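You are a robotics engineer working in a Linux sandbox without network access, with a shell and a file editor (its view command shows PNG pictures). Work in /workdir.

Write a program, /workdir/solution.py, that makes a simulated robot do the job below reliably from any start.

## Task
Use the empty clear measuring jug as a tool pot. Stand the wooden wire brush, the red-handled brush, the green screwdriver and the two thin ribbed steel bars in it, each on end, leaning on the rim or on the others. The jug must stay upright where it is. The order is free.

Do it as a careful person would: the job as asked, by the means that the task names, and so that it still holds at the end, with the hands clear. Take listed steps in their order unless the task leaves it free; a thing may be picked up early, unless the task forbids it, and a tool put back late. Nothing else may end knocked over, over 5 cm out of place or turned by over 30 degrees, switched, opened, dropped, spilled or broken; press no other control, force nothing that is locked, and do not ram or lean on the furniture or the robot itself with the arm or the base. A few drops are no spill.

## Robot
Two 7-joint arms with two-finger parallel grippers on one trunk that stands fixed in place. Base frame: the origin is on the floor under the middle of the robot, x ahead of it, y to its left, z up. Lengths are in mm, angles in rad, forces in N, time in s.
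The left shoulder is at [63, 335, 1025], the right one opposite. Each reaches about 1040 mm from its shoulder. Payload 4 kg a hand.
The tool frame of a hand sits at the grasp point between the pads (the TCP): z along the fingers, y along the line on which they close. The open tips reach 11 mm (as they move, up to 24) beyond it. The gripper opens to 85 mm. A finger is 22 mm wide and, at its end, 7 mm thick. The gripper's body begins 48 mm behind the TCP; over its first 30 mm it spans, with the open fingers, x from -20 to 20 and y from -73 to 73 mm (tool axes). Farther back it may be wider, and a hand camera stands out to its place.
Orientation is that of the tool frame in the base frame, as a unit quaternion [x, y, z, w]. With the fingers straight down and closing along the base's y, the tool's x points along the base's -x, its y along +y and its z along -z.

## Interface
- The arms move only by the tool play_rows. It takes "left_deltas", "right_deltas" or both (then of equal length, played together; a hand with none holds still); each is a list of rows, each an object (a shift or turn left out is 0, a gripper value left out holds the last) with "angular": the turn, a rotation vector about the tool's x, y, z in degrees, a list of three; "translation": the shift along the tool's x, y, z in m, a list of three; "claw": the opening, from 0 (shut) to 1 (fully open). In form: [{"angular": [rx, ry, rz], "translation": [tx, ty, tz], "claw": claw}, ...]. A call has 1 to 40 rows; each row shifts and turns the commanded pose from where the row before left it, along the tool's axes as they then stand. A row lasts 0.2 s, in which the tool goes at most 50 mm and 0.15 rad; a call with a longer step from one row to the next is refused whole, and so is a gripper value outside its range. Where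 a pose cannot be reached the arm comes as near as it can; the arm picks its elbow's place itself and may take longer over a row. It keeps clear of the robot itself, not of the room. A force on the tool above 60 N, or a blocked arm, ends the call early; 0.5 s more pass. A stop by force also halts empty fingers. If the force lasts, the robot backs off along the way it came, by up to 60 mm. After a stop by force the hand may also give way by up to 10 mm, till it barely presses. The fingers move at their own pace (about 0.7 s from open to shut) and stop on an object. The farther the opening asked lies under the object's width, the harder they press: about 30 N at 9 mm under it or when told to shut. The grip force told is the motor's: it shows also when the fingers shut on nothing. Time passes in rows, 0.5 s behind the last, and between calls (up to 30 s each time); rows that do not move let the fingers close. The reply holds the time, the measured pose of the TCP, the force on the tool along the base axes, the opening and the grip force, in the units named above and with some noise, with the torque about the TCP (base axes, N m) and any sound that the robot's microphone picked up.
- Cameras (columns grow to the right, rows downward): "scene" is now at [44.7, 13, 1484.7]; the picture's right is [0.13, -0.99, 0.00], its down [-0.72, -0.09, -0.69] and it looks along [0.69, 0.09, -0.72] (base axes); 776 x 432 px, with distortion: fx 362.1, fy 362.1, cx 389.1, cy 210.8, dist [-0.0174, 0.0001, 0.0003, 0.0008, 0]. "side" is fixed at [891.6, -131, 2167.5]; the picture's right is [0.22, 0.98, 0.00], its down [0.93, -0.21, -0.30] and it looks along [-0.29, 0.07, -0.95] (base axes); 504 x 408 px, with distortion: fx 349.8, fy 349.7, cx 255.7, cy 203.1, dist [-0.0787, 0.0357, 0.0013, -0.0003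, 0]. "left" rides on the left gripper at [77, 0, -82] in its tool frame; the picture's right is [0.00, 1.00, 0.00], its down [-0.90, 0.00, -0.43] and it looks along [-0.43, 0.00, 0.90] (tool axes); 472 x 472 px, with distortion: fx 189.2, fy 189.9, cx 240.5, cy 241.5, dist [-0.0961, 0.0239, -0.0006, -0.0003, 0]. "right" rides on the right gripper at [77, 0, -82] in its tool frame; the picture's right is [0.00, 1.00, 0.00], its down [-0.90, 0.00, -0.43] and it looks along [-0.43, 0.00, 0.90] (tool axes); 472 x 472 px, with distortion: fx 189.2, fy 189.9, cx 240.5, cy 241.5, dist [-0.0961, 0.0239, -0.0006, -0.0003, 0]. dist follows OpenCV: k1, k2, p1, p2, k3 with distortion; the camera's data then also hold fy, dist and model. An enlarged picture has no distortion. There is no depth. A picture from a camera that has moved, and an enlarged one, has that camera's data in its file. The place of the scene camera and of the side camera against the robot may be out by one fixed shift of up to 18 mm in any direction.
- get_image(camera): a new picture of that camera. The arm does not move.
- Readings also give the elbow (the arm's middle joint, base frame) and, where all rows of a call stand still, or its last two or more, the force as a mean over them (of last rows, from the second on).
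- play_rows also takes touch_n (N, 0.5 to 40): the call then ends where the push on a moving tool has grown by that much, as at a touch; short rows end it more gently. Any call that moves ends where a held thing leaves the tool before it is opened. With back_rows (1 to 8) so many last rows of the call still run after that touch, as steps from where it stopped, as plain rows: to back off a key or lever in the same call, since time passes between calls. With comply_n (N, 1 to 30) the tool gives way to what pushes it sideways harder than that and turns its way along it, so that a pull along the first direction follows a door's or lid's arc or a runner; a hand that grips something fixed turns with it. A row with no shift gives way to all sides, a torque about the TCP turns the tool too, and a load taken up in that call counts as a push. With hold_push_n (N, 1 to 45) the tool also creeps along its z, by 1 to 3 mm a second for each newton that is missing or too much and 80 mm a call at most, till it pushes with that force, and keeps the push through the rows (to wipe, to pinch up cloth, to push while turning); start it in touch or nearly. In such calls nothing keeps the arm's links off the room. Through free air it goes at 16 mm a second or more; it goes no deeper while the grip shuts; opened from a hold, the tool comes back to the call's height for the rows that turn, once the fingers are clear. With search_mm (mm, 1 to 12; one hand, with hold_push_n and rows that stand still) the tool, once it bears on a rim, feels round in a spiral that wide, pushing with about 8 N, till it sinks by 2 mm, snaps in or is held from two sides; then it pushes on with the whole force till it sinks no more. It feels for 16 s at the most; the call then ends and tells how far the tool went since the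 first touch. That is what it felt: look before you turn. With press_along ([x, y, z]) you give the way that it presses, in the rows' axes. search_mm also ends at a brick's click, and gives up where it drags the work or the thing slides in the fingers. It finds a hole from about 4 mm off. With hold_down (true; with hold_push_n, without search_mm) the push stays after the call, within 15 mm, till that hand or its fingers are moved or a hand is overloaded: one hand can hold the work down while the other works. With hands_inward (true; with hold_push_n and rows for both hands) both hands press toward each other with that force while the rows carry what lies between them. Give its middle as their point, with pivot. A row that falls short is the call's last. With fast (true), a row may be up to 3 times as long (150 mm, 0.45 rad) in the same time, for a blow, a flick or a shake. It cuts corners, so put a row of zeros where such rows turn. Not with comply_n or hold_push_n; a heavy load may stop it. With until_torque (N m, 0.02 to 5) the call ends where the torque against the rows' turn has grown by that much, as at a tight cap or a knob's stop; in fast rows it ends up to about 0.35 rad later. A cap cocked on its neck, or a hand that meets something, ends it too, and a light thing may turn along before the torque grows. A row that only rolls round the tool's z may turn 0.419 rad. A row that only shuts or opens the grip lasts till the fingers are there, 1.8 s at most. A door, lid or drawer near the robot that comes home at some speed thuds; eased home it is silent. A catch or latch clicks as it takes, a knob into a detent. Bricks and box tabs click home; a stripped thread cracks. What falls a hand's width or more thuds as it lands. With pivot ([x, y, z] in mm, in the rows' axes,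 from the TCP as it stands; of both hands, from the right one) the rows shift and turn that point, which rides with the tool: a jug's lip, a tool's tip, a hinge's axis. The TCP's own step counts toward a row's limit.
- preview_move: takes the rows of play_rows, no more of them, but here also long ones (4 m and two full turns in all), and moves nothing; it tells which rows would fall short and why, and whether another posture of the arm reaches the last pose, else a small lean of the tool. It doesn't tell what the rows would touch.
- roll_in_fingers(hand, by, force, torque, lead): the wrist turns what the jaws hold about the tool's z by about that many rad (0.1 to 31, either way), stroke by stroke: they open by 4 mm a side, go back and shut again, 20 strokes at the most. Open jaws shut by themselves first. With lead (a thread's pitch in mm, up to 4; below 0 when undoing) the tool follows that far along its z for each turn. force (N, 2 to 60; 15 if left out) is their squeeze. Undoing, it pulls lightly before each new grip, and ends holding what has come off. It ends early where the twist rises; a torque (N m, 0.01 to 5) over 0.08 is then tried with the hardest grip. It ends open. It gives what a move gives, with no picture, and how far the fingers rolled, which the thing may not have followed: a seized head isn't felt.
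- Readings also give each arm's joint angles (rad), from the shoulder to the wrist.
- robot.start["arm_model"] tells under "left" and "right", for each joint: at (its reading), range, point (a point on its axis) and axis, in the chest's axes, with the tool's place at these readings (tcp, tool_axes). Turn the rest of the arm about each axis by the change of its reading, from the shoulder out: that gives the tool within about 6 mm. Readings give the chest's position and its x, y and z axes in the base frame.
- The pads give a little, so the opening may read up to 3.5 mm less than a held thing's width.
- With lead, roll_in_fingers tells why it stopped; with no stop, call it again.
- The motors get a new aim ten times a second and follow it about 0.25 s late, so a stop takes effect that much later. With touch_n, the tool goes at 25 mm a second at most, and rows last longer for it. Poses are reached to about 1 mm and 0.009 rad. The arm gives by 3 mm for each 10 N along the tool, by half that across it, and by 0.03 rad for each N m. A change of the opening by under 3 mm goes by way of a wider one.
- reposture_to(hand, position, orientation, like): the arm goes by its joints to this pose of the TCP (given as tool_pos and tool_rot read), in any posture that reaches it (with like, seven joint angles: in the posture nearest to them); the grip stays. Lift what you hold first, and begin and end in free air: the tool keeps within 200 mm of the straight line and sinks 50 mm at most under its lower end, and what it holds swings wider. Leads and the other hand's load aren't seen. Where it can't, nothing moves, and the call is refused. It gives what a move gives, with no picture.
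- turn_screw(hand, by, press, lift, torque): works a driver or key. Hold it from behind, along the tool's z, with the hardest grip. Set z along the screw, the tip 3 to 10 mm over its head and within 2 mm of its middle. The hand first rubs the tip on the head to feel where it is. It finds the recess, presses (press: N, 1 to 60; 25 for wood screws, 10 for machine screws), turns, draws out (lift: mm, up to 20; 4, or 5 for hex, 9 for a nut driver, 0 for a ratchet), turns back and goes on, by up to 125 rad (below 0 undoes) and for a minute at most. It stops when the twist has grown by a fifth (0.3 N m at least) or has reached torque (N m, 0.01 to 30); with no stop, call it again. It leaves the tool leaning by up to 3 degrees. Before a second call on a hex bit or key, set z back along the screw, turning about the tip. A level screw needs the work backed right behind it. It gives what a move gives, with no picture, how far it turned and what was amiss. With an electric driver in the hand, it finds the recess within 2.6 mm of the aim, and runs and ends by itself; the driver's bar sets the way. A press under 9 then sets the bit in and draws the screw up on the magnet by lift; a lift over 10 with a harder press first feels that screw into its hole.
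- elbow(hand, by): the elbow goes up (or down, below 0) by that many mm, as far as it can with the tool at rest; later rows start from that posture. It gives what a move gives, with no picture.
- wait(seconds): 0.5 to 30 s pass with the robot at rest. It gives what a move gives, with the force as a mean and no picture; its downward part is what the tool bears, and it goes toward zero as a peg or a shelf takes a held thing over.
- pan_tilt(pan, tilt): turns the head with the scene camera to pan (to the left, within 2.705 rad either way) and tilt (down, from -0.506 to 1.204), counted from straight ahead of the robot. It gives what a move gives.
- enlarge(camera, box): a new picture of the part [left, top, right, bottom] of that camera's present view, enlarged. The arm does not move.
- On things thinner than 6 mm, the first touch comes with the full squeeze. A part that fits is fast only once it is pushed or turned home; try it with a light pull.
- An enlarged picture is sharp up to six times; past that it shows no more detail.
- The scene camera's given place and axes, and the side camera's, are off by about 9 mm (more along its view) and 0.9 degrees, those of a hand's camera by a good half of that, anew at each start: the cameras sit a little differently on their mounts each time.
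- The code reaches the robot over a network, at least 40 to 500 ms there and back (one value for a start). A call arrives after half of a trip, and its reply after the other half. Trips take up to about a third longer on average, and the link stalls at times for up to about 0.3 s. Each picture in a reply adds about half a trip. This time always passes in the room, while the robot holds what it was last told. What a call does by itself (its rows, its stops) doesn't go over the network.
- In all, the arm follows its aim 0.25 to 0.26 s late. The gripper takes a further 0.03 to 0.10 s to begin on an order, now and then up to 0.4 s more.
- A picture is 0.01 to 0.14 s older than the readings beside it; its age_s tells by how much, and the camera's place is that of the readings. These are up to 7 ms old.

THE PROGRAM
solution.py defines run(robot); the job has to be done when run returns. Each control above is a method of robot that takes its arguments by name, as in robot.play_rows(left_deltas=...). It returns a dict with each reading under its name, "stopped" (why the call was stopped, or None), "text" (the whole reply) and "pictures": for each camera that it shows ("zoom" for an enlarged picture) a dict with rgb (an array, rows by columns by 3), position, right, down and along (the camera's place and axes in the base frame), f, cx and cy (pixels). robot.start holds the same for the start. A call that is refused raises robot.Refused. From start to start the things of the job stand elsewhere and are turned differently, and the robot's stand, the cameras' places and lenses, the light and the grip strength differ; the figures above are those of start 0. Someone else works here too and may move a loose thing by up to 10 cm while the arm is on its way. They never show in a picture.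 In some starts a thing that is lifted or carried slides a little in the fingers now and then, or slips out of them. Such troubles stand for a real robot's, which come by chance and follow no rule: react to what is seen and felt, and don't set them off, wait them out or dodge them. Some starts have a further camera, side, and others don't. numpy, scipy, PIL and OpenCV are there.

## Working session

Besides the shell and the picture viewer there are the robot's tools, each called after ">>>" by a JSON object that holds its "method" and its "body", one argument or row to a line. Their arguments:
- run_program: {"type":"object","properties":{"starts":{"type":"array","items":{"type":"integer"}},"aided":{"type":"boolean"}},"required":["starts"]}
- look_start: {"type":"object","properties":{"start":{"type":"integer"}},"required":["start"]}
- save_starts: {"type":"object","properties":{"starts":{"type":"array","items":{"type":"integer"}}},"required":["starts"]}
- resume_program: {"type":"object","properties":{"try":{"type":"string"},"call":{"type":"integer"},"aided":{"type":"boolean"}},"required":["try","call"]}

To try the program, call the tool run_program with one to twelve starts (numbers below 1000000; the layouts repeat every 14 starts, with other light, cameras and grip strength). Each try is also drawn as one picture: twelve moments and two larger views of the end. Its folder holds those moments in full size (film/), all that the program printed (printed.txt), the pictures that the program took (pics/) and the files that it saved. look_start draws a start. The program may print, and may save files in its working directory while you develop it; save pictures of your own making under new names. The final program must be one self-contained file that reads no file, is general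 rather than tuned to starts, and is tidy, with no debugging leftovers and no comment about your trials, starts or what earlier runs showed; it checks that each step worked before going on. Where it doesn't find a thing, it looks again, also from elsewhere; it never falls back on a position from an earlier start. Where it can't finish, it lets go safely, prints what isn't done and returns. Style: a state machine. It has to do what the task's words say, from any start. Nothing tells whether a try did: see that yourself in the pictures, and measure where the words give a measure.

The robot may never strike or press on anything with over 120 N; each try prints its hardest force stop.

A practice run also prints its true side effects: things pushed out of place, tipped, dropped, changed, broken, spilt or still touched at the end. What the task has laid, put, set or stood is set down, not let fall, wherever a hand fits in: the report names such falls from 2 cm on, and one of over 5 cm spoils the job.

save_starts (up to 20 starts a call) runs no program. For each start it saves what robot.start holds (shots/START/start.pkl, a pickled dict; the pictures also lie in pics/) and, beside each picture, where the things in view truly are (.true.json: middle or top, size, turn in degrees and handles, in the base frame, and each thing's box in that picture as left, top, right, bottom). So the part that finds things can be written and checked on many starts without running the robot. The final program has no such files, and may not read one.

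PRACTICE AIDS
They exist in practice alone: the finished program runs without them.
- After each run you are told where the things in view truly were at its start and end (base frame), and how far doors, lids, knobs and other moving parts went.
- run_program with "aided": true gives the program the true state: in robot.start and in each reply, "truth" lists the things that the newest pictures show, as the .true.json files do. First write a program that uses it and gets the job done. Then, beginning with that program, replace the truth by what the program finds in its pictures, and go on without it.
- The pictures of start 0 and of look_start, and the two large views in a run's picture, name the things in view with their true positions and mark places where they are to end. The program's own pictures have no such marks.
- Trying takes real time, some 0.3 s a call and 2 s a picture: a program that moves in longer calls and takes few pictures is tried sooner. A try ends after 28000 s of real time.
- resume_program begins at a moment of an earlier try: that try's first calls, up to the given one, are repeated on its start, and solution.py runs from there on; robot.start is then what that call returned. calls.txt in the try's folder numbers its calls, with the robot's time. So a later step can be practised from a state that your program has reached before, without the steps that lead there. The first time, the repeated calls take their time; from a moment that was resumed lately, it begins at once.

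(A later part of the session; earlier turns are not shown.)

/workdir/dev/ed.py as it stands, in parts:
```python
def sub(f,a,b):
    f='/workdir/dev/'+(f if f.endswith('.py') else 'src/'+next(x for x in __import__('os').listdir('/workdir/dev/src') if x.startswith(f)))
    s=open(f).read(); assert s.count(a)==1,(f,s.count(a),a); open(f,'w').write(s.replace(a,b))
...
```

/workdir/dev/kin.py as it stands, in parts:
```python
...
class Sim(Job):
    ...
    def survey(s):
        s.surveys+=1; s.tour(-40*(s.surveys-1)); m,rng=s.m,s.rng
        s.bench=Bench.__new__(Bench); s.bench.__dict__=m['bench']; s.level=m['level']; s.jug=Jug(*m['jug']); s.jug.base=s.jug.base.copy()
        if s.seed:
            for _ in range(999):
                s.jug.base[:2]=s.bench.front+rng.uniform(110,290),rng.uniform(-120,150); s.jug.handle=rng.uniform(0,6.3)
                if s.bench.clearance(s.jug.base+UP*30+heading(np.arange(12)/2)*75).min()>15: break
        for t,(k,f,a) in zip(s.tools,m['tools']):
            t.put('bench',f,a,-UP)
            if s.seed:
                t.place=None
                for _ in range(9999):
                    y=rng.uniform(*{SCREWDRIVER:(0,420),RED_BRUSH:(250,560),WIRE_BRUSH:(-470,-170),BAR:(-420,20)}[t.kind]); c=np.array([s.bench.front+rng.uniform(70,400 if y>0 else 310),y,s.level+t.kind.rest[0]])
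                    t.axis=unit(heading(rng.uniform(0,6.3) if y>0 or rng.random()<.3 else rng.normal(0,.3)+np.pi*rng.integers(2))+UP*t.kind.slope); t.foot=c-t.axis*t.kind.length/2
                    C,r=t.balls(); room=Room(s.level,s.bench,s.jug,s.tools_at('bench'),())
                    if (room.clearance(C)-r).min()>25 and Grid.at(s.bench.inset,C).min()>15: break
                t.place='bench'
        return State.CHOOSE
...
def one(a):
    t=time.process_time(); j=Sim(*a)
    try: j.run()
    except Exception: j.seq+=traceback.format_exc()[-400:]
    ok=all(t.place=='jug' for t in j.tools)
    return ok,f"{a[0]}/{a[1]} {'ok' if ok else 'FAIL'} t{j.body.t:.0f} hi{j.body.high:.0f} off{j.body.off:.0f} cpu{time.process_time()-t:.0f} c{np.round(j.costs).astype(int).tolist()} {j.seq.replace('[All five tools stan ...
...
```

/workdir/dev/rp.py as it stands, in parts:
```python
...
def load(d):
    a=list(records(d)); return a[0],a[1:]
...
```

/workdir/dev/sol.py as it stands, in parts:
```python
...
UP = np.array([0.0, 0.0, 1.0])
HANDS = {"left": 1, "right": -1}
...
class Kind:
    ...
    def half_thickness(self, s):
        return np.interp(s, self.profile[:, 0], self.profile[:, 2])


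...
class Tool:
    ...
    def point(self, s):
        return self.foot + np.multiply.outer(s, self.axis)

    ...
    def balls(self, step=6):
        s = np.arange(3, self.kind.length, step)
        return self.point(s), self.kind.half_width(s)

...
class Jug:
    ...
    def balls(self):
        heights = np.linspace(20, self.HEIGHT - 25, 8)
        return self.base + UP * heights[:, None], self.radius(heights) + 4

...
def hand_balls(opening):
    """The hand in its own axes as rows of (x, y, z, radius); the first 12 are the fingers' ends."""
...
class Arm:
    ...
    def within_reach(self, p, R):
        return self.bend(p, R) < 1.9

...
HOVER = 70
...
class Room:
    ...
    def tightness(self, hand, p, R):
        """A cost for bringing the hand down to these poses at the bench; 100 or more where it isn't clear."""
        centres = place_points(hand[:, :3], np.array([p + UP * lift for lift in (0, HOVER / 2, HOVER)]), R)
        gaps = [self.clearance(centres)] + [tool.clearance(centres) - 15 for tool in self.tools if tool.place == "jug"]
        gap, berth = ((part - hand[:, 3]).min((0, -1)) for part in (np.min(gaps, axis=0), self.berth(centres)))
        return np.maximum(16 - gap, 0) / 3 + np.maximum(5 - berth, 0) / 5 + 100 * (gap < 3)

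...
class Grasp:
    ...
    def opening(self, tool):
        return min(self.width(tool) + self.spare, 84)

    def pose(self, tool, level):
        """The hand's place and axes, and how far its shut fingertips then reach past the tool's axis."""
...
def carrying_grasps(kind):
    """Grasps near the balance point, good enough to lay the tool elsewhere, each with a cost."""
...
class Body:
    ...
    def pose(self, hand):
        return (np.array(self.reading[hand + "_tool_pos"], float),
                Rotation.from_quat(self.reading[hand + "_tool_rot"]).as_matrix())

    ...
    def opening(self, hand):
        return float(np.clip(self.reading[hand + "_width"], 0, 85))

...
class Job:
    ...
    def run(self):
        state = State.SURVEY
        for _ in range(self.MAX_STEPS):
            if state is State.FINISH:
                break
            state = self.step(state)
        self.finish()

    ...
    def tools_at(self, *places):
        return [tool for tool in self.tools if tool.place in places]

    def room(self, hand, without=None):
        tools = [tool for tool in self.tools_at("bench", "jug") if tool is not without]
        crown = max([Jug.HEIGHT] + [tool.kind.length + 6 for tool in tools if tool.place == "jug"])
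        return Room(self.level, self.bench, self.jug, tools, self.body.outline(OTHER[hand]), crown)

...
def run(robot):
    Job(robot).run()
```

```bash
cd /workdir/dev; cat src/50_plan.py
```

```text
# ---------------------------------------------------------------- planning

HOVER = 70
FULL_CROWN = WIRE_BRUSH.length + 6


@dataclass
class Room:
    """What a moving hand has to keep clear of. Until the bench is mapped, all of it counts as cluttered.

    crown is the height that the jug and the tools in it may reach.
    """
    level: float
    bench: Bench
    jug: Jug
    tools: list
    other_arm: tuple
    crown: float

    def clearance(self, points):
        """Signed distance to everything but the bench's top."""
        gaps = [points[..., 0] + np.maximum(np.abs(points[..., 1]) - 150, 0) - 200]
        gaps.append(self.bench.clearance(points) if self.bench else points[..., 2] - self.level - 255)
        if self.jug:
            gaps.append(self.jug.clearance(points, solid=True))
        gaps += [tool.clearance(points) for tool in self.tools]
        for a, b, radius in self.other_arm:
            share = np.clip((points - a) @ (b - a) / np.sum((b - a) ** 2), 0, 1)
            gaps.append(np.linalg.norm(points - a - share[..., None] * (b - a), axis=-1) - radius)
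        return np.minimum.reduce(gaps)

    def gaps(self, centres, radii):
        return np.minimum(self.clearance(centres), centres[..., 2] - self.level) - radii

    def berth(self, points):
        """Signed distance to all the space that tools in the jug could lean into."""
        d = points - self.jug.base
        spread = np.clip(62 + 0.8 * (d[..., 2] - Jug.HEIGHT), 50, 125)
        return corner_distance(np.hypot(d[..., 0], d[..., 1]) - spread, d[..., 2] - self.crown)

    def margins(self, centres, radii):
        """On a new last axis: the gaps to what there is, and to where the tools in the jug could be."""
        gaps = self.gaps(centres, radii)
        return np.stack([gaps, self.berth(centres) - radii + 15 if self.crown > Jug.HEIGHT else gaps], -1)

    def tightness(self, hand, p, R):
        """A cost for bringing the hand down to these poses at the bench; 100 or more where it isn't clear."""
        centres = place_points(hand[:, :3], np.array([p + UP * lift for lift in (0, HOVER / 2, HOVER)]), R)
        gaps = [self.clearance(centres)] + [tool.clearance(centres) - 15 for tool in self.tools if tool.place == "jug"]
        gap, berth = ((part - hand[:, 3]).min((0, -1)) for part in (np.min(gaps, axis=0), self.berth(centres)))
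        return np.maximum(16 - gap, 0) / 3 + np.maximum(5 - berth, 0) / 5 + 100 * (gap < 3)

    def slack(self, centres, radii):
        """By how much a way (steps by balls) keeps more than a safe margin, which may be less near its ends."""
        least, wanted = self.margins(centres, radii).min(1), 20
        for end in (0, -1):
            away = np.linalg.norm(centres - centres[end], axis=-1).mean(1, keepdims=True)
            wanted = np.minimum(wanted, least[end] - 3 + 0.1 * away)
        return (least - wanted).min()


def plan_route(arm, room, start, goals, balls, load=None):
    """Postures that lead clear of everything to one of the goals, or None.

    load is a point in the hand's axes that is best kept low and over the bench.
    """
    along = np.linspace(0, 4, 33)[1:-1]
    blend = np.maximum(1 - np.abs(along[:, None] - np.arange(5)), 0)

    def knots(rows):
        return np.hstack([np.tile(start, (len(rows), 1)), rows, np.tile(goal, (len(rows), 1))]).reshape(-1, 5, 7)

    def swept(q):
        centres, radii = arm.balls(q, balls)
        return centres[:, :-6], radii[:-6]

    def costs(rows):
        path = knots(rows)
        q = (blend @ path).reshape(-1, 7)
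        parts = [np.linalg.norm(np.maximum(35 - room.margins(*swept(q)), 0), axis=1),
                 np.diff(path, axis=1) * [40, 40, 60, 40, 25, 25, 20],
                 300 * np.maximum(np.maximum(arm.low + 0.12 - path, path - arm.high + 0.12), 0)]
        if start[5] * goal[5] > 0:
            parts.append(300 * np.maximum(0.45 - path[..., 5] * np.sign(goal[5]), 0))
        if load is not None:
            point = place_points(load[None], *arm.forward(q)[:2])[:, 0]
            parts += [0.15 * np.maximum(room.bench.front + 110 - point[:, 0], 0), 0.015 * (point[:, 2] - room.level)]
        return np.hstack([part.reshape(len(rows), -1) for part in parts])

    def slopes(row):
        values = costs(np.vstack([row, row + 0.01 * np.eye(len(row))]))
        return (values[1:] - values[0]).T / 0.01

    best, most, rng = None, -10, np.random.default_rng(5)
    for (lift, scatter), goal in itertools.product([(0.1, 0), (0.45, 0)] + [(0.3, 0.4)] * 5, goals):
        guess = np.linspace(start, goal, 5)[1:-1] - lift * (np.arange(7) == 1) + scatter * rng.normal(size=7)
        fit = least_squares(lambda row: costs(row[None])[0], guess.ravel(), slopes, max_nfev=14, ftol=0.01, x_scale=0.3)
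        path = np.clip(knots(fit.x[None])[0], arm.low + 0.02, arm.high - 0.02)
        slack = room.slack(*swept(np.linspace(path[:-1], path[1:], 20, axis=1).reshape(-1, 7)))
        if slack > most:
            best, most = path[1:], slack
        if most >= -3 * (scatter > 0):
            break
    return best


@dataclass
class Grasp:
    """s: where along the tool; slant, roll: the hand's angles to it in degrees; flip: -1 puts the camera at the foot."""
    s: float
    slant: float
    roll: float
    flip: int
    spare: float

    def width(self, tool):
        return 2 * tool.kind.half_width(self.s)

    def opening(self, tool):
        return min(self.width(tool) + self.spare, 84)

    def pose(self, tool, level):
        """The hand's place and axes, and how far its shut fingertips then reach past the tool's axis."""
        down = turn(tool.axis * np.radians(self.roll)) @ unit(tool.axis * tool.axis[2] - UP)
        sin, cos = np.sin(np.radians(self.slant)), np.cos(np.radians(self.slant))
        x, z = self.flip * (sin * tool.axis + cos * down), sin * down - cos * tool.axis
        R = np.column_stack([x, np.cross(z, x), z])
        spot = np.maximum(tool.point(self.s), (-np.inf, -np.inf, level + tool.kind.half_thickness(self.s)))
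        p = spot - z * tip_reach(self.width(tool))
        lowest = min(lowest_tip(p, R, opening) for opening in (self.width(tool), self.opening(tool)))
        depth = min((lowest - level - 1) / -z[2], 18)
        return p + z * depth, R, depth

    def hold(self, tool, p, R):
        return Hold(tool, R.T @ (tool.foot - p), R.T @ tool.axis, self.width(tool))


def lowest_tip(p, R, opening):
    return p[2] + R[2, 2] * tip_reach(opening) - 11 * abs(R[2, 0]) - (opening / 2 + 7) * abs(R[2, 1])


def spares(kind):
    """How much wider than the tool the fingers may open, with a cost; widest where bristles may stick out."""
    return zip((52, 30, 18) if kind.bristles else (30, 18), (0, 2, 4))


def standing_grasps(kind):
    """Grasps from which the tool can be stood up, each with a cost."""
    rolls = [0, kind.roll / 2, -kind.roll / 2, kind.roll, -kind.roll] if kind.roll else [0]
    return [(i + 1.5 * j + abs(roll) / 5 + tight, Grasp(s, slant, roll, 1, spare))
            for i, s in enumerate(kind.holds) for j, slant in enumerate(kind.slants)
            for roll in rolls for spare, tight in spares(kind)]


def carrying_grasps(kind):
    """Grasps near the balance point, good enough to lay the tool elsewhere, each with a cost."""
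    slants = (90, 80, 100) if kind is BAR else (90, 78, 102, 66, 114, 54, 126, 45, 135)
    rolls = (0, 10, -10, 18, -18, 26, -26) if kind.roll else (0, 7, -7)
    return [(abs(off) / 12 + abs(slant - 90) / 12 + abs(roll) / 5 + tight, Grasp(kind.balance + off, slant, roll, flip, spare))
            for off in (0, 22, -22, 45, -45, 68, -68, 90, -90) for slant in slants for roll in rolls
            for flip in (1, -1) for spare, tight in spares(kind) if abs(off) < 50 or kind is BAR]


def usable_grasps(tool, grasps, arm, room, now):
    """Yields (cost, grasp, postures over it) for the grasps that are clear and within reach, the best first."""
    ranked = []
    for cost, grasp in grasps:
        p, R, depth = grasp.pose(tool, room.level)
        if depth > tool.kind.half_thickness(grasp.s) / 2 - 5 and arm.within_reach(p + UP * HOVER, R):
            hand = hand_balls(grasp.opening(tool))
            height = (place_points(hand[12:, :3], p, R)[:, 2] - hand[12:, 3]).min() - room.level
            cost += room.tightness(hand, p, R) + max(16 - height, 0) / 3
            if height > 4 and cost < 100:
                ranked.append((cost, grasp, p, R))
    for cost, grasp, p, R in sorted(ranked, key=lambda row: row[0])[:25]:
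        postures = arm.postures([(p + UP * HOVER, R), (p, R)], now)
        if postures:
            yield cost, grasp, postures


def release_opening(hold):
    return min(hold.opening + 14, 85)


@dataclass
class Stand:
    """The hand's pose with the tool standing in the jug, the rise from there to above all, the postures up there."""
    p: np.ndarray
    R: np.ndarray
    rise: np.ndarray
    postures: list
    cost: float


def stand_poses(hold, room, rows):
    """The hand's places, axes and rises that stand the held tool on the jug's floor.

    A row holds: the bearing of the tool's lean, its foot's place along and across that bearing, its gap to the rim,
    the hand's bearing, and how far the way in is slanted from the plumb line (0) to the tool's axis (1).
    """
    jug, outward, facing, tool = room.jug, heading(rows[:, 0]), heading(rows[:, 4]), hold.balls()
    tool = tool[(tool[:, :3] - hold.foot) @ hold.axis > 90]
    feet = jug.base + UP * (jug.FLOOR + 1) + outward * rows[:, 1:2] + np.cross(UP, outward) * rows[:, 2:3]
    ahead = unit(UP - hold.axis * hold.axis[2])
    in_hand = np.array([hold.axis, ahead, np.cross(hold.axis, ahead)])
    at_rim = np.full(len(rows), 30.0)
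    for _ in range(4):
        axes = unit(jug.base + UP * jug.HEIGHT + outward * at_rim[:, None] - feet)
        ahead = unit(facing - axes * dot(axes, facing)[:, None])
        R = np.stack([axes, ahead, np.cross(axes, ahead)], -1) @ in_hand
        p = feet - R @ hold.foot
        gaps = jug.clearance(place_points(tool[:, :3], p, R), solid=False) - tool[:, 3]
        at_rim += gaps.min(1) - np.maximum(rows[:, 3], 3)
    return p, R, (room.crown + 20) * (UP + np.clip(rows[:, 5:], 0, 1) * (axes / axes[:, 2:] - UP))


def plan_stand(hold, side, arm, room, now, failed=(), like=None):
    """How to stand the held tool in the jug, by preference all but leaning on the rim; None if there is no way.

    The tool gets there in a straight line from above, and the open hand leaves backward.
    failed holds pairs of places of the hand and the foot where it stuck; like is an orientation to stay close to.
    """
    jug, kind, rng = room.jug, hold.tool.kind, np.random.default_rng(3)
    tool, hand, flat = hold.balls(), hand_balls(release_opening(hold)), kind.half_width(170) > 1.5 * kind.half_thickness(170)
    lowest = (tool[:, :3] - hold.foot) @ hold.axis < 25

    def score(rows, lifts=(0, 18, 36, 56, 80, 110, 150, 200), backs=(30, 70)):
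        p, R, rise = stand_poses(hold, room, rows)
        outward, axes = heading(rows[:, 0]), R @ hold.axis
        lean = np.degrees(np.arcsin(dot(axes, outward)))
        bends = np.array([arm.bend(p + rise * share, R) for share in (0, 0.5, 1)] + [arm.bend(p - 70 * R[..., 2], R)])
        cost = (0.5 * np.maximum(14 - lean, 0) + 4 * np.abs(rows[:, 2]) / np.maximum(45 - rows[:, 1], 10)
                + 0.3 * np.maximum(rows[:, 3] - 3, 0) + 0.5 * np.abs(rows[:, 5]) + 2 * np.abs(rows[:, 4] * -side - 0.95)
                + 5 * flat * (1 - np.abs(dot(unit(R[..., 2] * (1, 1, 0)), outward))) + 10 * np.maximum(0.4 - bends.min(0), 0)
                + kind.lean[2] * (1 - np.cos(rows[:, 0] - np.radians(kind.lean[0]))) + 0.08 * np.abs(rows[:, 1] - kind.lean[1]))
        if like is not None:
            cost += 4 * Rotation.from_matrix(R @ like.T).magnitude()
        places = np.array([p + rise * lift / rise[:, 2:] for lift in lifts] + [p - R[..., 2] * back for back in backs])
        hand_gap = room.gaps(place_points(hand[:, :3], places, R), hand[:, 3]).min((0, 2))
        points = place_points(tool[:, :3], places[:len(lifts)], R)
        wall_gap = (jug.clearance(points, solid=False) - tool[:, 3] - 4 * lowest).min((0, 2))
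        gaps = [other.clearance(points) for other in room.tools if other.place == "jug"]
        for spot, foot in failed:
            cost += 8 * ramp(np.linalg.norm(p - spot, axis=1), 40, 0)
            gaps.append(np.linalg.norm(points - foot, axis=-1) - 6)
        tool_gap = np.min([(gap - tool[:, 3]).min((0, 2)) for gap in gaps] + [np.full(len(rows), 99)], axis=0)
        cost += np.maximum(28 - hand_gap, 0) ** 2 / 25 + np.maximum(12 - tool_gap, 0) ** 2 / 10
        return -cost - 100 * ((hand_gap < 5) | (tool_gap < -3) | (wall_gap < 1.5) | (lean < 4) | (bends.max(0) > 1.85))

    rows = rng.uniform((-np.pi, -36, -14, -20, -0.7, -0.5), (np.pi, 38, 14, 25, 1.9, 1), (4000, 6))
    rows[:, 4], rows[:, 5] = -side * rows[:, 4], np.maximum(rows[:, 5], 0)
    rows = rows[np.argsort(-score(rows, (0,), ()))[:300]]
    rows, fits = rows[np.argsort(-score(rows))], []
    while len(rows) and len(fits) < 3:
        fits.append(refine(score, rows[0], (0.2, 6, 4, 5, 0.2, 0.25), rounds=5, count=50))
        rows = rows[(np.cos(rows[:, 0] - rows[0, 0]) < 0.8) | (np.abs(rows[:, 4] - rows[0, 4]) > 0.5)]
    for row, value in sorted(fits, key=lambda fit: -fit[1]):
        p, R, rise = (part[0] for part in stand_poses(hold, room, row[None]))
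        postures = arm.postures([(p + rise * share, R) for share in (1, 0.67, 0.33, 0)] + [(p - 70 * R[:, 2], R)], now)
        if postures and value > -100:
            return Stand(p, R, rise, postures, -value)
    return None


def plan_laying(hold, arm, room, now, takers):
    """The hand's pose that lays the tool on a free patch of bench, from which it can be taken to be stood up.

    takers holds, for each arm that could take it from there, that arm and a cost.
    Returns (place, axes, postures over it), or None.
    """
    kind, rng, count = hold.tool.kind, np.random.default_rng(4), 9000
    here, frame = (part[0] for part in arm.forward(now[None])[:2])
    axis = unit(heading(0) + UP * kind.slope)
    laid = Tool(kind, "bench", UP * (room.level + kind.rest[0]) - axis * kind.length / 2, axis)
    middles = rng.uniform((room.bench.front, here[1] - 500, 0), (room.bench.front + 450, here[1] + 500, 0), (count, 3))
    turns = turn(np.outer(rng.uniform(-np.pi, np.pi, count), UP))
    points = place_points(laid.point(np.linspace(0, kind.length, 14)), middles, turns)
    free = np.minimum(room.clearance(points).min(1) - kind.profile[:, 1].max() - 16, Grid.at(room.bench.inset, points).min(1) - 30)
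    middles, turns, free = middles[free > 0], turns[free > 0], free[free > 0]

    def rate(arm, room, p, R, opening):
        """The hand's pose at each place, and a cost for its being there."""
        p, R, hand = middles + turns @ p, turns @ R, hand_balls(opening) + (0, 0, 0, 5)
        far = ~(arm.within_reach(p, R) & arm.within_reach(p + UP * (HOVER + 15), R))
        return p, R, room.tightness(hand, p, R) + 100 * far

    ahead, down = unit(UP - hold.axis * hold.axis[2]), unit(axis * axis[2] - UP)
    R = np.column_stack([axis, down, np.cross(axis, down)]) @ np.array([hold.axis, ahead, np.cross(hold.axis, ahead)])
    p, R, cost = rate(arm, room, laid.foot - R @ hold.foot, R, hold.opening + 18)
    grasp, alone = standing_grasps(kind)[0][1], replace(room, other_arm=(), crown=FULL_CROWN)
    again = [rate(taker, alone, *grasp.pose(way, room.level)[:2], grasp.opening(way))[2] + extra
             for taker, extra in takers for way in laid.ways()]
    cost += (np.minimum(np.min(again, axis=0), 40) + np.linalg.norm(p - here, axis=1) / 150
             + Rotation.from_matrix(R @ frame.T).magnitude() / 2 + np.maximum(40 - free, 0) / 8)
    options = [(cost[i] + np.linalg.norm(postures[0] - now) / 2, p[i], R[i], postures) for i in np.argsort(cost)[:12]
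               if cost[i] < 100 and (postures := arm.postures([(p[i] + UP * HOVER, R[i]), (p[i], R[i])], now))]
    return min(options, key=lambda option: option[0])[1:] if options else None
```

```bash
cd /workdir/dev; cat src/70_job.py
```

```text
# ---------------------------------------------------------------- the job

class State(Enum):
    SURVEY = auto()
    CHOOSE = auto()
    REACH = auto()
    GRIP = auto()
    CARRY = auto()
    LOWER = auto()
    RELEASE = auto()
    LAY_DOWN = auto()
    INSPECT = auto()
    SEARCH = auto()
    RECOVER = auto()
    FINISH = auto()


def box_around(middles, reach, top):
    """The corners of a box that stands on each of these points."""
    corners = np.array(list(itertools.product((-reach, reach), (-reach, reach), (0, top))))
    return (np.reshape(middles, (-1, 1, 3)) + corners).reshape(-1, 3)


class Job:
    """The state machine: each state is the method of its name and returns the next state."""
    TOUR = (((530, 110), -10, 65), ((660, 330), -60, 48), ((560, 500), 20, 68))
    MAX_STEPS, MAX_SETBACKS, MAX_ATTEMPTS, MAX_CARRIES, MAX_SEARCHES = 220, 12, 9, 4, 3

    def __init__(self, robot):
        self.body = Body(robot)
        self.level, self.bench, self.jug = 900.0, None, None
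        self.tools = [Tool(kind) for kind in (SCREWDRIVER, RED_BRUSH, WIRE_BRUSH, BAR, BAR)]
        self.hand = self.tool = self.grasp = self.postures = self.stand = None
        self.direct, self.failed_grasps, self.failed_stands = True, [], []
        self.surveys = self.searches = self.carries = self.setbacks = 0

    def run(self):
        state = State.SURVEY
        for _ in range(self.MAX_STEPS):
            if state is State.FINISH:
                break
            state = self.step(state)
        self.finish()

    def step(self, state):
        try:
            return getattr(self, state.name.lower())()
        except Dropped:
            print(f"The {self.tool.kind.name} slipped out of the fingers.")
            self.body.loads[self.hand], self.tool.place, self.searches = None, None, 0
        except Blocked as reason:
            print(f"A move was cut short: {reason}")
            self.setbacks += 1
        return State.RECOVER if self.setbacks < self.MAX_SETBACKS else State.FINISH

    # ------------------------------------------------------------ moving about

    @property
    def hold(self):
        return self.body.loads.get(self.hand)

    def tools_at(self, *places):
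        return [tool for tool in self.tools if tool.place in places]

    def room(self, hand, without=None):
        tools = [tool for tool in self.tools_at("bench", "jug") if tool is not without]
        crown = max([Jug.HEIGHT] + [tool.kind.length + 6 for tool in tools if tool.place == "jug"])
        return Room(self.level, self.bench, self.jug, tools, self.body.outline(OTHER[hand]), crown)

    def margin(self, hand, p, R):
        """How clear of everything the hand, with what it holds, would be at this pose."""
        balls = self.body.hand_and_load(hand)
        return self.room(hand).margins(place_points(balls[:, :3], p, R), balls[:, 3]).min()

    def travel(self, hand, p, R, postures):
        """Takes the hand, with what it holds, to a pose by a way that is clear."""
        body, room, balls = self.body, self.room(hand), self.body.hand_and_load(hand)
        hold, now, (start, frame) = body.loads[hand], body.joints(hand), body.pose(hand)
        change = np.abs(postures[0] - now)
        if change.max() < 0.6 and change[2] < 0.25 and min(abs(now[5]), abs(postures[0][5])) > 0.35:
            shares = np.linspace(0, 1, 14)[:, None]
            frames = frame @ turn(shares * Rotation.from_matrix(frame.T @ R).as_rotvec())
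            if room.slack(place_points(balls[:, :3], start + shares * (p - start), frames), balls[:, 3]) >= 0:
                body.slide(hand, p, R)
                return
        load = hold and hold.foot + hold.axis * hold.tool.kind.balance
        route = plan_route(body.arms[hand], room, now, postures[:2], balls, load)
        if route is None:
            raise Blocked("there is no clear way")
        body.follow(hand, route, p, R)

    def travel_to_any(self, hand, poses, margin, like=None):
        """Goes to the first of these poses that is clear and within reach; tells whether there was one."""
        here, frame = self.body.pose(hand)
        for p, R in poses:
            if self.margin(hand, p, R) < margin:
                continue
            if np.linalg.norm(here - p) < 25 and np.abs(frame - R).max() < 0.1:
                return True
            postures = self.body.arms[hand].postures([(p, R)], self.body.joints(hand) if like is None else like)
            if postures:
                self.travel(hand, p, R, postures if like is None else postures[:1])
                return True
        return False

    def stand_by(self, hand):
        """Puts the hand to its own side of the jug, where its camera watches the jug."""
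        side = HANDS[hand]
        self.travel_to_any(hand, [(self.jug.base + heading(np.radians(side * bearing)) * away + UP * height,
                                   hand_frame(side * (bearing - 180), 11))
                                  for height in (250, 310) for away in (320, 270) for bearing in (122, 110, 135)], 35)

    # ------------------------------------------------------------ looking

    def look(self, cameras, points):
        return [self.body.look(camera, self.level, points) for camera in cameras]

    def look_over_bench(self):
        return [self.body.look("scene", self.level, box_around((750, y, self.level), 230, 100)) for y in (400, 0, -400)]

    def tour(self, shift):
        """Pictures of the whole bench from both hands and from the head."""
        views = []
        for hand, side in HANDS.items():
            for (x, y), bearing, pitch in self.TOUR:
                place = np.array([x + shift, side * y, self.level + 300])
                poses = [(place + UP * lift, hand_frame(side * bearing, pitch - lift / 6)) for lift in (0, 50, 100)]
                if self.travel_to_any(hand, poses, 25):
                    width = self.body.lenses[hand]["rgb"].shape[1]
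                    views.append(self.body.look(hand, self.level, box=width * np.array([0.16, 0.02, 0.84, 0.7])))
        return views + self.look_over_bench()

    def look_at_jug(self):
        points = box_around(self.jug.base, 115, 280)
        if self.hold:
            held = place_points(self.hold.balls()[:, :3], *self.body.pose(self.hand))
            points = np.vstack([points, box_around(held, 25, 25)])
        return self.look(self.body.lenses, points)

    def update_jug(self, views):
        """Follows the jug, and what stands in it, if it has been moved; tells whether it was seen."""
        jug = self.jug
        base, value = fit_jug(views, self.level, jug.base, 130)
        shift = np.linalg.norm(base - jug.base)
        jug.doubted = value < (0.4 if shift < 15 else 0.8)
        if shift > 2.5 and not jug.doubted:
            for tool in self.tools_at("jug"):
                tool.foot = tool.foot + base - jug.base
            jug.base = base
            if shift > 15:
                jug.handle = find_handle(jug, views)
        return not jug.doubted

    def update_lying(self, views):
        """Checks the tools on the bench, then searches it for those that are missing or in doubt."""
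        blank(views, [tool for tool in self.tools_at("jug") if not tool.doubted])
        for tool in self.tools_at("bench"):
            if sightings(tool.kind, tool.foot, tool.axis, views)[0].max() > 0.7:
                pose = fit_lying(tool.kind, tool.foot, tool.axis, views, self.level)[:2]
                if not agreement(tool.kind, *pose, views, 0.5) > 0.55:
                    tool.place = None
                    continue
                tool.foot, tool.axis = pose
            blank(views, [tool])
        for tool in self.tools:
            if (tool.place is None or tool.doubted) and (pose := find_lying(tool.kind, views, self.level, self.bench.top)):
                tool.put("bench", *pose, -UP)
                blank(views, [tool])

    def update_standing(self, views):
        """Checks how the tools in the jug stand, and whether a missing one is among them."""
        for view in views:
            self.jug.unveil(view)
        blank(views, self.tools_at("bench"))
        for tool in sorted(self.tools_at("jug", None), key=lambda tool: (not tool.place, PLAINEST.index(tool.kind))):
            pose = fit_standing(tool, self.jug, views)
            if pose:
                tool.put("jug", *pose, tool.face if tool.place else pose[1] * (1, 1, 0))
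                blank(views, [tool])
            elif tool.place:
                tool.doubted = True

    def update_hold(self, views, wide=True):
        self.body.loads[self.hand] = fit_held(self.hold, *self.body.pose(self.hand), views, wide)
        self.follow_hold("hand")
        blank(views, [self.tool])

    def follow_hold(self, place):
        """Notes the held tool's pose in the room."""
        p, R = self.body.pose(self.hand)
        self.tool.put(place, p + R @ self.hold.foot, R @ self.hold.axis, R[:, 2])

    # ------------------------------------------------------------ deciding

    def grasps(self, hand, tool, grasps):
        """The usable ones of these grasps, the best first; those at a spot where one has failed count as worse."""
        rated = [(cost + 4 * sum(np.linalg.norm(tool.point(grasp.s) - spot) < 7 for spot in self.failed_grasps), grasp)
                 for cost, grasp in grasps]
        return usable_grasps(tool, rated, self.body.arms[hand], self.room(hand, self.tool), self.body.joints(hand))

    def plan_stand(self, hand, hold, like=None):
        return plan_stand(hold, HANDS[hand], self.body.arms[hand], self.room(hand, self.tool), self.body.joints(hand),
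                          self.failed_stands, like)

    def takers(self):
        """For each hand: what it would cost to stand the tool up from its usual grasp, or None."""
        tool = Tool(self.tool.kind, "bench", UP * (self.level + self.tool.kind.rest[0]), heading(0))
        grasp = standing_grasps(tool.kind)[0][1]
        hold, room = grasp.hold(tool, *grasp.pose(tool, self.level)[:2]), replace(self.room("left", self.tool), other_arm=())
        stands = {hand: plan_stand(hold, side, self.body.arms[hand], room, self.body.joints(hand)) for hand, side in HANDS.items()}
        return {hand: stand.cost / 3 if stand else 30 for hand, stand in stands.items()}

    def hemmed_in(self, tool):
        """Whether the tool lies so near the jug that it would be hard to get at once others stand there."""
        room = Room(self.level, self.bench, self.jug, [], (), FULL_CROWN)
        costs = [next(usable_grasps(way, standing_grasps(way.kind), arm, room, self.body.joints(hand)), [100])[0]
                 for hand, arm in self.body.arms.items() for way in tool.ways()]
        return np.linalg.norm(tool.balls()[0] - self.jug.base, axis=1).min() < 190 and min(costs) > 5

    def plan_taking(self, hands, direct):
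        """How to take the tool: (hand, tool with its foot chosen, grasp, postures, whether to stand it up at once)."""
        options, stands = [], {}
        for hand, way in itertools.product(hands if direct else (), self.tool.ways()):
            for cost, grasp, postures in self.grasps(hand, way, standing_grasps(way.kind)):
                key = hand, grasp.s
                if key not in stands and not any(cost > option[0] for option in options):
                    stands[key] = self.plan_stand(hand, grasp.hold(way, *grasp.pose(way, self.level)[:2]))
                if stands.get(key):
                    options.append((cost + stands[key].cost / 3 + 2 * (hand != hands[0]), (hand, way, grasp, postures, True)))
        handicap = 6 + 3 * self.tool.attempts
        if not any(option[0] < handicap for option in options):
            handicap += min(self.takers().values()) if options else 0
            for hand in hands:
                for cost, grasp, postures in itertools.islice(self.grasps(hand, self.tool, carrying_grasps(self.tool.kind)), 1):
                    options.append((cost + handicap + 2 * (hand != hands[0]), (hand, self.tool, grasp, postures, False)))
        return min(options, key=lambda option: option[0], default=(0, None))[1]

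    # ------------------------------------------------------------ the states

    def survey(self):
        """Calibrates the cameras, finds the jug and the tools, and maps the rest."""
        self.surveys += 1
        views = self.tour(-40 * (self.surveys - 1))
        self.level = calibrate(views, self.body.mounts, self.level)
        base, value = fit_jug(views, self.level)
        if value < 1.2:
            return State.SURVEY if self.surveys < self.MAX_SEARCHES else State.FINISH
        for camera in self.body.lenses:
            colours = [view.typical for view in views if view.camera == camera]
            self.body.bench_colours[camera] = np.median(colours, axis=0) if colours else None
        self.jug, self.bench = Jug(base), Bench(views, self.level)
        self.jug.handle = find_handle(self.jug, views)
        self.update_lying(views)
        self.bench.map_clutter(views, self.jug, self.tools_at("bench"))
        return State.CHOOSE

    def choose(self):
        """Picks the next tool and how to take it: to stand it up at once, or to lay it better first."""
        missing = self.jug.doubted or self.tools_at(None)
        if self.searches < (self.MAX_SEARCHES if missing else any(tool.doubted for tool in self.tools)):
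            return State.SEARCH
        left = [tool for tool in self.tools_at("bench") if tool.attempts < self.MAX_ATTEMPTS and not self.jug.doubted]
        hemmed = [tool for tool in left[1:] if tool.attempts < 2 and not self.tools_at("jug") and self.hemmed_in(tool)]
        for tool, direct in [(tool, False) for tool in hemmed] + [(tool, True) for tool in left]:
            self.tool, y = tool, tool.point(tool.kind.balance)[1]
            hands = sorted((hand for hand in HANDS if HANDS[hand] * y > -250), key=lambda hand: -HANDS[hand] * y)
            self.stand_by(OTHER[hands[0]])
            plan = self.plan_taking(hands, direct)
            if plan:
                self.hand, way, self.grasp, self.postures, self.direct = plan
                tool.foot, tool.axis = way.foot, way.axis
                tool.attempts += 1
                return State.REACH
        return State.FINISH

    def reach(self):
        """Goes over the tool and looks whether it still lies there."""
        hand, tool, ends = self.hand, self.tool, self.tool.ends()
        self.stand_by(OTHER[hand])
        p, R, _ = self.grasp.pose(tool, self.level)
        self.body.set_fingers(hand, self.grasp.opening(tool))
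        self.travel(hand, p + UP * HOVER, R, self.postures)
        self.update_lying(self.look((hand, "scene"), box_around(ends, 110, 0)))
        if tool.place != "bench" or np.abs(tool.ends() - ends).max() > 20:
            print(f"The {tool.kind.name} isn't where it was.")
            return State.CHOOSE
        return State.GRIP

    def grip(self):
        """Shuts the fingers on the tool, once they are seen to be round it, and lifts it."""
        body, hand, tool, grasp = self.body, self.hand, self.tool, self.grasp
        p, R, _ = grasp.pose(tool, self.level)
        if self.feel_down(p, R) and self.straddles():
            body.set_fingers(hand, 0)
            if max(2, 0.6 * grasp.width(tool) - 2) < body.opening(hand) < grasp.width(tool) + 14:
                hold = grasp.hold(tool, *body.pose(hand))
                body.loads[hand] = Hold(tool, hold.foot * (1, 0, 1), unit(hold.axis * (1, 0, 1)), body.opening(hand))
                tool.place, self.carries, self.failed_stands = "hand", 0, []
                body.slide(hand, p + UP * HOVER, R, step=10)
                return State.CARRY if self.direct else State.LAY_DOWN
            body.set_fingers(hand, grasp.opening(tool))
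        print(f"The {tool.kind.name} couldn't be gripped there.")
        self.failed_grasps.append(tool.point(grasp.s))
        body.slide(hand, p + UP * HOVER, R, step=10)
        self.update_lying(self.look((hand, "scene"), box_around(tool.ends(), 110, 0)))
        return State.CHOOSE

    def feel_down(self, p, R):
        """Lowers the open fingers round the tool, by the feel of the bench; tells whether nothing was in their way."""
        body, hand = self.body, self.hand
        height = lowest_tip(p, R, self.grasp.opening(self.tool)) - self.level
        body.slide(hand, p + UP * HOVER, R)
        touched = (body.slide(hand, p + UP * 8, R, step=4, touch=4)
                   or body.slide(hand, p - UP * (height + 6) * (height < 9), R, step=1.2, touch=2.5))
        raised = (body.pose(hand)[0][2] - p[2] + height) * touched
        if raised < 6:
            body.slide(hand, p + UP * raised, R)
        return raised < 6

    def straddles(self):
        """Looks whether the tool lies between the open fingers. A view too poor to tell counts as a yes."""
        tool, (p, R) = self.tool, self.body.pose(self.hand)
        views = self.look([self.hand], box_around(tool.ends(), 30, 0))
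        foot, axis, _ = fit_lying(tool.kind, tool.foot, tool.axis, views, self.level)
        off = foot + axis * self.grasp.s - tool.point(self.grasp.s)
        if agreement(tool.kind, foot, axis, views, 0.15) > 0.45:
            return abs(off @ R[:, 1]) < 9 and abs(off @ axis) < 18
        return tool.attempts > 3 or not agreement(tool.kind, tool.foot, tool.axis, views, 0.15) < 0.08

    def carry(self):
        """Holds the tool upright beside the jug, looks at both, and brings its foot over the chosen spot."""
        hand, side = self.hand, HANDS[self.hand]
        self.carries += 1
        stand = self.carries <= self.MAX_CARRIES and self.plan_stand(hand, self.hold)
        if not stand:
            return State.LAY_DOWN
        beside = [(stand.p + UP * lift + away * heading(np.radians(side * bearing)), stand.R)
                  for lift in (70, 130, 190, 260) for away in (140, 180, 220) for bearing in (100, 80, 125)]
        self.travel_to_any(hand, beside + [(stand.p + stand.rise, stand.R)], 30, like=stand.postures[0])
        views = self.look_at_jug()
        self.update_hold(views)
        if not self.update_jug(views):
            return State.LAY_DOWN
        if self.failed_stands:
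            self.update_standing(views)
        return State.LOWER if self.go_over_jug(stand.R) else State.LAY_DOWN

    def go_over_jug(self, like):
        """Plans how to stand the tool and takes it high over that spot; tells whether there was a way."""
        self.stand = stand = self.plan_stand(self.hand, self.hold, like)
        if stand:
            self.travel(self.hand, stand.p + stand.rise, stand.R, stand.postures)
        return bool(stand)

    def aim(self):
        """Where in the jug the held tool's foot and waist will be."""
        points = self.hold.foot + np.outer((0, Jug.HEIGHT), self.hold.axis)
        return place_points(points, self.stand.p, self.stand.R) - self.jug.base

    def lower(self):
        """Checks the aim, then lowers the tool till its foot is felt on the jug's floor."""
        body, hand, aimed = self.body, self.hand, self.aim()
        views = self.look_at_jug()
        self.update_hold(views)
        if not self.update_jug(views):
            return State.CARRY
        if np.abs(self.aim() - aimed).max() > 4 and not self.go_over_jug(self.stand.R):
            return State.LAY_DOWN
        p, R, last = self.stand.p, self.stand.R, 15 * unit(self.stand.rise)
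        body.slide(hand, p + self.stand.rise, R)
        touched = body.slide(hand, p + last, R, step=3, touch=3) or body.slide(hand, p - last, R, step=1.2, touch=2.5)
        self.follow_hold("hand")
        if not touched or self.tool.foot[2] > self.level + Jug.FLOOR + 8:
            views = self.look_at_jug()
            for view in views:
                self.jug.unveil(view)
            blank(views, self.tools_at("jug"))
            self.update_hold(views, wide=False)
        if self.tool.foot[2] < self.level + Jug.FLOOR + (8 if touched else 3) + 4 * min(len(self.failed_stands), 2):
            return State.RELEASE
        print(f"The {self.tool.kind.name} didn't reach the jug's floor.")
        self.failed_stands.append((p, self.tool.foot))
        body.slide(hand, p + self.stand.rise, R, step=6)
        return State.CARRY

    def release(self):
        """Lets the tool lean on the rim and draws the open hand back."""
        self.open_hand("jug", release_opening(self.hold))
        p, R = self.body.pose(self.hand)
        self.body.slide(self.hand, p - 70 * R[:, 2], step=7)
        self.searches, self.failed_stands = 0, []
        return State.INSPECT

    def open_hand(self, place, opening):
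        self.follow_hold(place)
        self.body.loads[self.hand] = None
        self.body.set_fingers(self.hand, opening)

    def lay_down(self):
        """Lays the held tool on a free patch of the bench from which it can be taken better."""
        body, hand = self.body, self.hand
        self.carries = self.MAX_CARRIES
        self.update_hold(self.look(body.lenses, box_around(body.pose(hand)[0] - UP * 180, 230, 260)))
        takers = [(body.arms[taker], cost + 2 * (taker != hand)) for taker, cost in self.takers().items()]
        plan = plan_laying(self.hold, body.arms[hand], self.room(hand), body.joints(hand), takers)
        if plan is None:
            raise Blocked("there is no free place for the tool")
        p, R, postures = plan
        self.travel(hand, p + UP * HOVER, R, postures)
        if not body.slide(hand, p + UP * 10, R, step=4, touch=5):
            body.slide(hand, p - UP * 25, R, step=1.5, touch=4)
        self.let_go()
        return State.CHOOSE

    def let_go(self):
        """Opens the fingers on the bench and rises."""
        self.open_hand("bench", self.hold.opening + 18)
        self.body.slide(self.hand, self.body.pose(self.hand)[0] + UP * HOVER, step=10)

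    def inspect(self):
        """With both hands clear, looks how the jug and the tools in it stand."""
        for hand in HANDS:
            self.stand_by(hand)
        views = self.look_at_jug()
        if self.update_jug(views):
            self.update_standing(views)
        return State.CHOOSE

    def search(self):
        """Looks for everything again: first from where the hands stand by, then from all round."""
        self.searches += 1
        if self.searches == 1:
            for hand in HANDS:
                self.stand_by(hand)
            views = self.look_over_bench() + self.look(HANDS, box_around(self.jug.base, 400, 0))
        else:
            views = self.tour(60 * (self.searches % 2))
        self.update_jug(views)
        self.update_lying(views)
        return State.INSPECT if self.tools_at(None) else State.CHOOSE

    def recover(self):
        """After a slip or a blocked move: lifts the hand clear and starts afresh."""
        if self.bench is None:
            return State.SURVEY if self.surveys < self.MAX_SEARCHES else State.FINISH
        for _ in range(8 if self.hand else 0):
            p, R = self.body.pose(self.hand)
            if (self.margin(self.hand, p, R) > 15 or not self.body.arms[self.hand].within_reach(p + UP * 40, R)
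                    or self.body.slide(self.hand, p + UP * 40, step=4, touch=6)):
                break
        if self.hold:
            return State.CARRY if self.direct else State.LAY_DOWN
        return State.CHOOSE

    def finish(self):
        """Sets down anything still held, takes the hands clear and tells what isn't done."""
        try:
            if self.hold:
                below = np.append(self.body.pose(self.hand)[0][:2], self.level)
                if self.body.slide(self.hand, below, step=3, touch=4):
                    self.let_go()
            for hand in HANDS if self.jug else ():
                self.stand_by(hand)
        except (Blocked, Dropped):
            print("A hand couldn't be taken clear.")
        left = [tool.kind.name for tool in self.tools if tool.place != "jug"]
        if self.jug is None or self.jug.doubted:
            print("Not done: the jug isn't seen standing.")
        elif left:
            print(f"Not done: not in the jug: {', '.join(left)}.")
        else:
            print("All five tools stand in the jug.")


def run(robot):
    Job(robot).run()
```

```bash
cd /workdir/dev; python - <<'E'
from ed import *
sub('kin.py',"s.tools_at('bench'),())","s.tools_at('bench'),(),145)")
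sub('kin.py',"j.seq+=traceback.format_exc()[-400:]","j.seq=' | '.join(traceback.format_exc().strip().splitlines()[-3:])[-110:]")
E
cat ed.py | head -30; time timeout 570 python kin.py all 1,2,3,4 > /tmp/kin.txt; grep -v ' ok ' /tmp/kin.txt | cut -c1-190; grep ' ok ' /tmp/kin.txt | grep '\[.*\[' | cut -c1-170
```

```text
def sub(f,a,b):
    f='/workdir/dev/'+(f if f.endswith('.py') else 'src/'+next(x for x in __import__('os').listdir('/workdir/dev/src') if x.startswith(f)))
    s=open(f).read(); assert s.count(a)==1,(f,s.count(a),a); open(f,'w').write(s.replace(a,b))
def between(f,a,b,new):
    f='/workdir/dev/'+(f if f.endswith('.py') else 'src/'+next(x for x in __import__('os').listdir('/workdir/dev/src') if x.startswith(f)))
    s=open(f).read(); assert s.count(a)==1,(f,s.count(a),a); i=s.index(a); k=s.index(b,i) if b else len(s); open(f,'w').write(s[:i]+new+s[k:])
3/1 FAIL t439 hi38 off2 cpu18 c[3, 2, 5, 8] V rW~D rS~D lG~D lGcr lRcr rWcr rScr[Not done: not in the jug: stee]
9/1 FAIL t369 hi16 off0 cpu15 c[8, 5, 2, 5] V lGcr rW~D lWcr rScr rScr[Not done: not in the jug: red-]
11/1 FAIL t453 hi29 off0 cpu18 c[3, 8, 4, 10] V rW~D rS~D lG~D lGcr lRcr rWcr rScr[Not done: not in the jug: stee]
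12/1 FAIL t361 hi14 off0 cpu14 c[3, 2, 1, 5] V rS~D lGcr lR~D lRcr rScr rScr[Not done: not in the jug: wire]
13/1 FAIL t448 hi27 off0 cpu19 c[3, 3, 2, 4] V lG~D lGcr rW~D rWcr rScr rS~D rScr[Not done: not in the jug: red-]
3/2 FAIL t329 hi50 off1 cpu13 c[2, 3, 2, 5] V lGcr rWcr rScr rScr[Not done: not in the jug: red-]
12/2 FAIL t333 hi38 off0 cpu14 c[3, 4, 1, 1] V lGcr rWcr rScr rS~D rScr[Not done: not in the jug: red-]
13/2 FAIL t366 hi32 off0 cpu14 c[3, 2, 2, 3] V lGcr rW~D rWcr rScr rScr[Not done: not in the jug: red-]
5/3 FAIL t400 hi27 off0 cpu18 c[3, 2, 5, 7] V lG~D lGcr lRcr rW~D rWcr rScr[Not done: not in the jug: stee]
8/3 FAIL t341 hi33 off0 cpu14 c[3, 2, 6, 1] V lGcr lR~D lRcr rWcr rScr[Not done: not in the jug: stee]
10/3 FAIL t365 hi31 off0 cpu18 c[3, 12, 12, 15] V lGcr lRcr rW~D rWcr rScr[Not done: not in the jug: stee]
11/3 FAIL t365 hi20 off0 cpu16 c[3, 8, 4, 8] V lGcr lR~D lRcr rWcr rScr[Not done: not in the jug: stee]
13/3 FAIL t376 hi24 off0 cpu15 c[3, 4, 4, 5] V lGcr rW~D rWcr rScr lScr[Not done: not in the jug: red-]
3/4 FAIL t418 hi28 off1 cpu15 c[3, 2, 3, 2] V lR~D lG~D lGcr lRcr rWcr rScr[Not done: not in the jug: stee]
5/4 FAIL t378 hi21 off11 cpu17 c[6, 2, 3, 7] V lGcr lR~D lRcr rW~D rWcr rScr[Not done: not in the jug: stee]
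7/4 FAIL t409 hi33 off1 cpu16 c[3, 2, 7, 8] V rW~D lGcr lR~D lRcr rWcr rScr[Not done: not in the jug: stee]
9/4 FAIL t370 hi21 off0 cpu14 c[3, 2, 3, 7] V lG~D lGcr lR~D lRcr rWcr rScr[Not done: not in the jug: stee]
11/4 FAIL t426 hi43 off13 cpu14 c[2, 3, 3, 13] V rS~D lGcr rW~D rWcr rScr rScr[Not done: not in the jug: red-]
12/4 FAIL t408 hi16 off0 cpu16 c[3, 2, 2, 6] V lGcr rW~D rWcr rS~D rScr rScr[Not done: not in the jug: red-]
13/4 FAIL t350 hi28 off10 cpu15 c[3, 8, 7, 10] V lGcr lR~D lRcr rWcr rScr[Not done: not in the jug: stee]
24 of 44
6/3 ok t474 hi40 off0 cpu32 c[3, 3, 8, 7, 7] V rS~D lG~D lGcr lRcr rWcr rScr lScr[no clear way]![A hand couldn't be taken clear]
real	6m23.151s
user	12m30.025s
sys	0m4.769s
```

```bash
cd /workdir/dev; cat > t_why.py <<'E'
from kin import *
def why(a):
    j=Sim(*a); j.run(); out=[]
    for t in j.tools:
        if t.place=='jug': continue
        c=t.point(t.kind.length/2); s=f"{a} {t.kind.name[:5]} c{c[:2].round()} hd{np.degrees(np.arctan2(t.axis[1],t.axis[0])):.0f} front{j.bench.front:.0f} djug{np.linalg.norm((t.balls()[0]-j.jug.base)[:,:2],axis=1).min():.0f} att{t.attempts}"
        j.tool=t
        for h in HANDS:
            arm=j.body.arms[h]; room=j.room(h,t); n=[0,0,0,0]
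            for cost,g in carrying_grasps(t.kind):
                p,R,depth=g.pose(t,room.level)
                if depth<=t.kind.half_thickness(g.s)/2-5: n[0]+=1
                elif not arm.within_reach(p+UP*HOVER,R): n[1]+=1
                elif room.tightness(hand_balls(g.opening(t)),p,R)>=100: n[2]+=1
                else: n[3]+=1
            s+=f" {h[0]}{n}"
        out.append(s)
    return '\n'.join(out)
from multiprocessing import Pool
A=[tuple(map(int,l.split()[0].split('/'))) for l in open('/tmp/kin.txt') if 'FAIL' in l][:14]
with Pool(2) as P:
    for s in P.imap(why,A): print(s)
E
python t_why.py; python - <<'E'
import pickle,numpy as np,os
for n in sorted(int(f[:-4]) for f in os.listdir('/workdir/dev/maps')):
    m=pickle.load(open(f'/workdir/dev/maps/{n}.pkl','rb'))
    L={'green':204,'red-h':220,'wire ':266,'steel':250}
    print(n,'front',int(m['bench']['front']),'jug',m['jug'][0][:2].round().astype(int),[ (k[0],)+tuple((f+a*L[k[:5]]/2)[:2].round().astype(int).tolist()) for k,f,a in m['tools']])
E
```

```text
(3, 1) steel c[ 847. -382.] hd53 front554 djug300 att0 l[0, 324, 0, 0] r[0, 324, 0, 0]
(9, 1) red-h c[991. 497.] hd48 front604 djug328 att0 l[160, 380, 0, 0] r[160, 380, 0, 0]
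(11, 1) steel c[818.  -7.] hd-14 front554 djug95 att0 l[0, 324, 0, 0] r[0, 324, 0, 0]
(12, 1) wire  c[ 868. -252.] hd109 front602 djug257 att0 l[0, 810, 0, 0] r[0, 810, 0, 0]
(13, 1) red-h c[924. 315.] hd-51 front554 djug442 att0 l[160, 380, 0, 0] r[160, 380, 0, 0]
(3, 2) red-h c[942. 316.] hd-61 front554 djug385 att0 l[160, 380, 0, 0] r[160, 380, 0, 0]
(12, 2) red-h c[950. 360.] hd-41 front602 djug394 att0 l[160, 380, 0, 0] r[160, 380, 0, 0]
(13, 2) red-h c[948. 265.] hd-70 front554 djug223 att0 l[160, 380, 0, 0] r[160, 380, 0, 0]
(5, 3) steel c[863. -30.] hd166 front554 djug91 att0 l[0, 324, 0, 0] r[0, 324, 0, 0]
(8, 3) steel c[ 788. -130.] hd45 front554 djug79 att0 l[0, 324, 0, 0] r[0, 288, 36, 0]
(10, 3) steel c[835.  -9.] hd176 front552 djug142 att0 l[0, 324, 0, 0] r[0, 324, 0, 0]
(11, 3) steel c[848. -22.] hd-168 front554 djug87 att0 l[0, 324, 0, 0] r[0, 324, 0, 0]
(13, 3) red-h c[931. 404.] hd-120 front554 djug320 att0 l[160, 380, 0, 0] r[160, 380, 0, 0]
(3, 4) steel c[824. -33.] hd-20 front554 djug125 att0 l[0, 324, 0, 0] r[0, 324, 0, 0]
3 front 554 jug [684  36] [('g', 817, 310), ('r', 694, 309), ('w', 675, -467), ('s', 670, -114), ('s', 723, -390)]
4 front 554 jug [788 -13] [('g', 606, 9), ('r', 680, 350), ('w', 657, -408), ('s', 641, -272), ('s', 681, 2)]
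5 front 554 jug [672 -11] [('g', 825, 278), ('r', 586, 250), ('w', 667, -380), ('s', 742, -169), ('s', 701, -120)]
6 front 504 jug [715   7] [('g', 556, 223), ('r', 715, 320), ('w', 657, -176), ('s', 651, -121), ('s', 629, -372)]
7 front 552 jug [695  70] [('g', 871, 282), ('r', 650, 365), ('w', 726, -362), ('s', 674, -231), ('s', 643, -105)]
8 front 554 jug [742 -21] [('g', 703, 151), ('r', 848, 308), ('w', 755, -414), ('s', 833, -257), ('s', 657, -146)]
9 front 604 jug [770  50] [('g', 725, 196), ('r', 701, 453), ('w', 808, -370), ('s', 652, -186), ('s', 818, -140)]
10 front 552 jug [ 606 -114] [('g', 626, 169), ('r', 834, 321), ('w', 764, -320), ('s', 728, -263), ('s', 749, -417)]
11 front 554 jug [692 141] [('g', 840, 353), ('r', 708, 558), ('w', 743, -383), ('s', 730, -235), ('s', 730, 15)]
12 front 602 jug [744  39] [('g', 912, 256), ('r', 868, 424), ('w', 783, -402), ('s', 753, -329), ('s', 636, -69)]
13 front 554 jug [623   5] [('g', 920, 261), ('r', 624, 488), ('w', 700, -440), ('s', 661, -233), ('s', 733, -126)]
```

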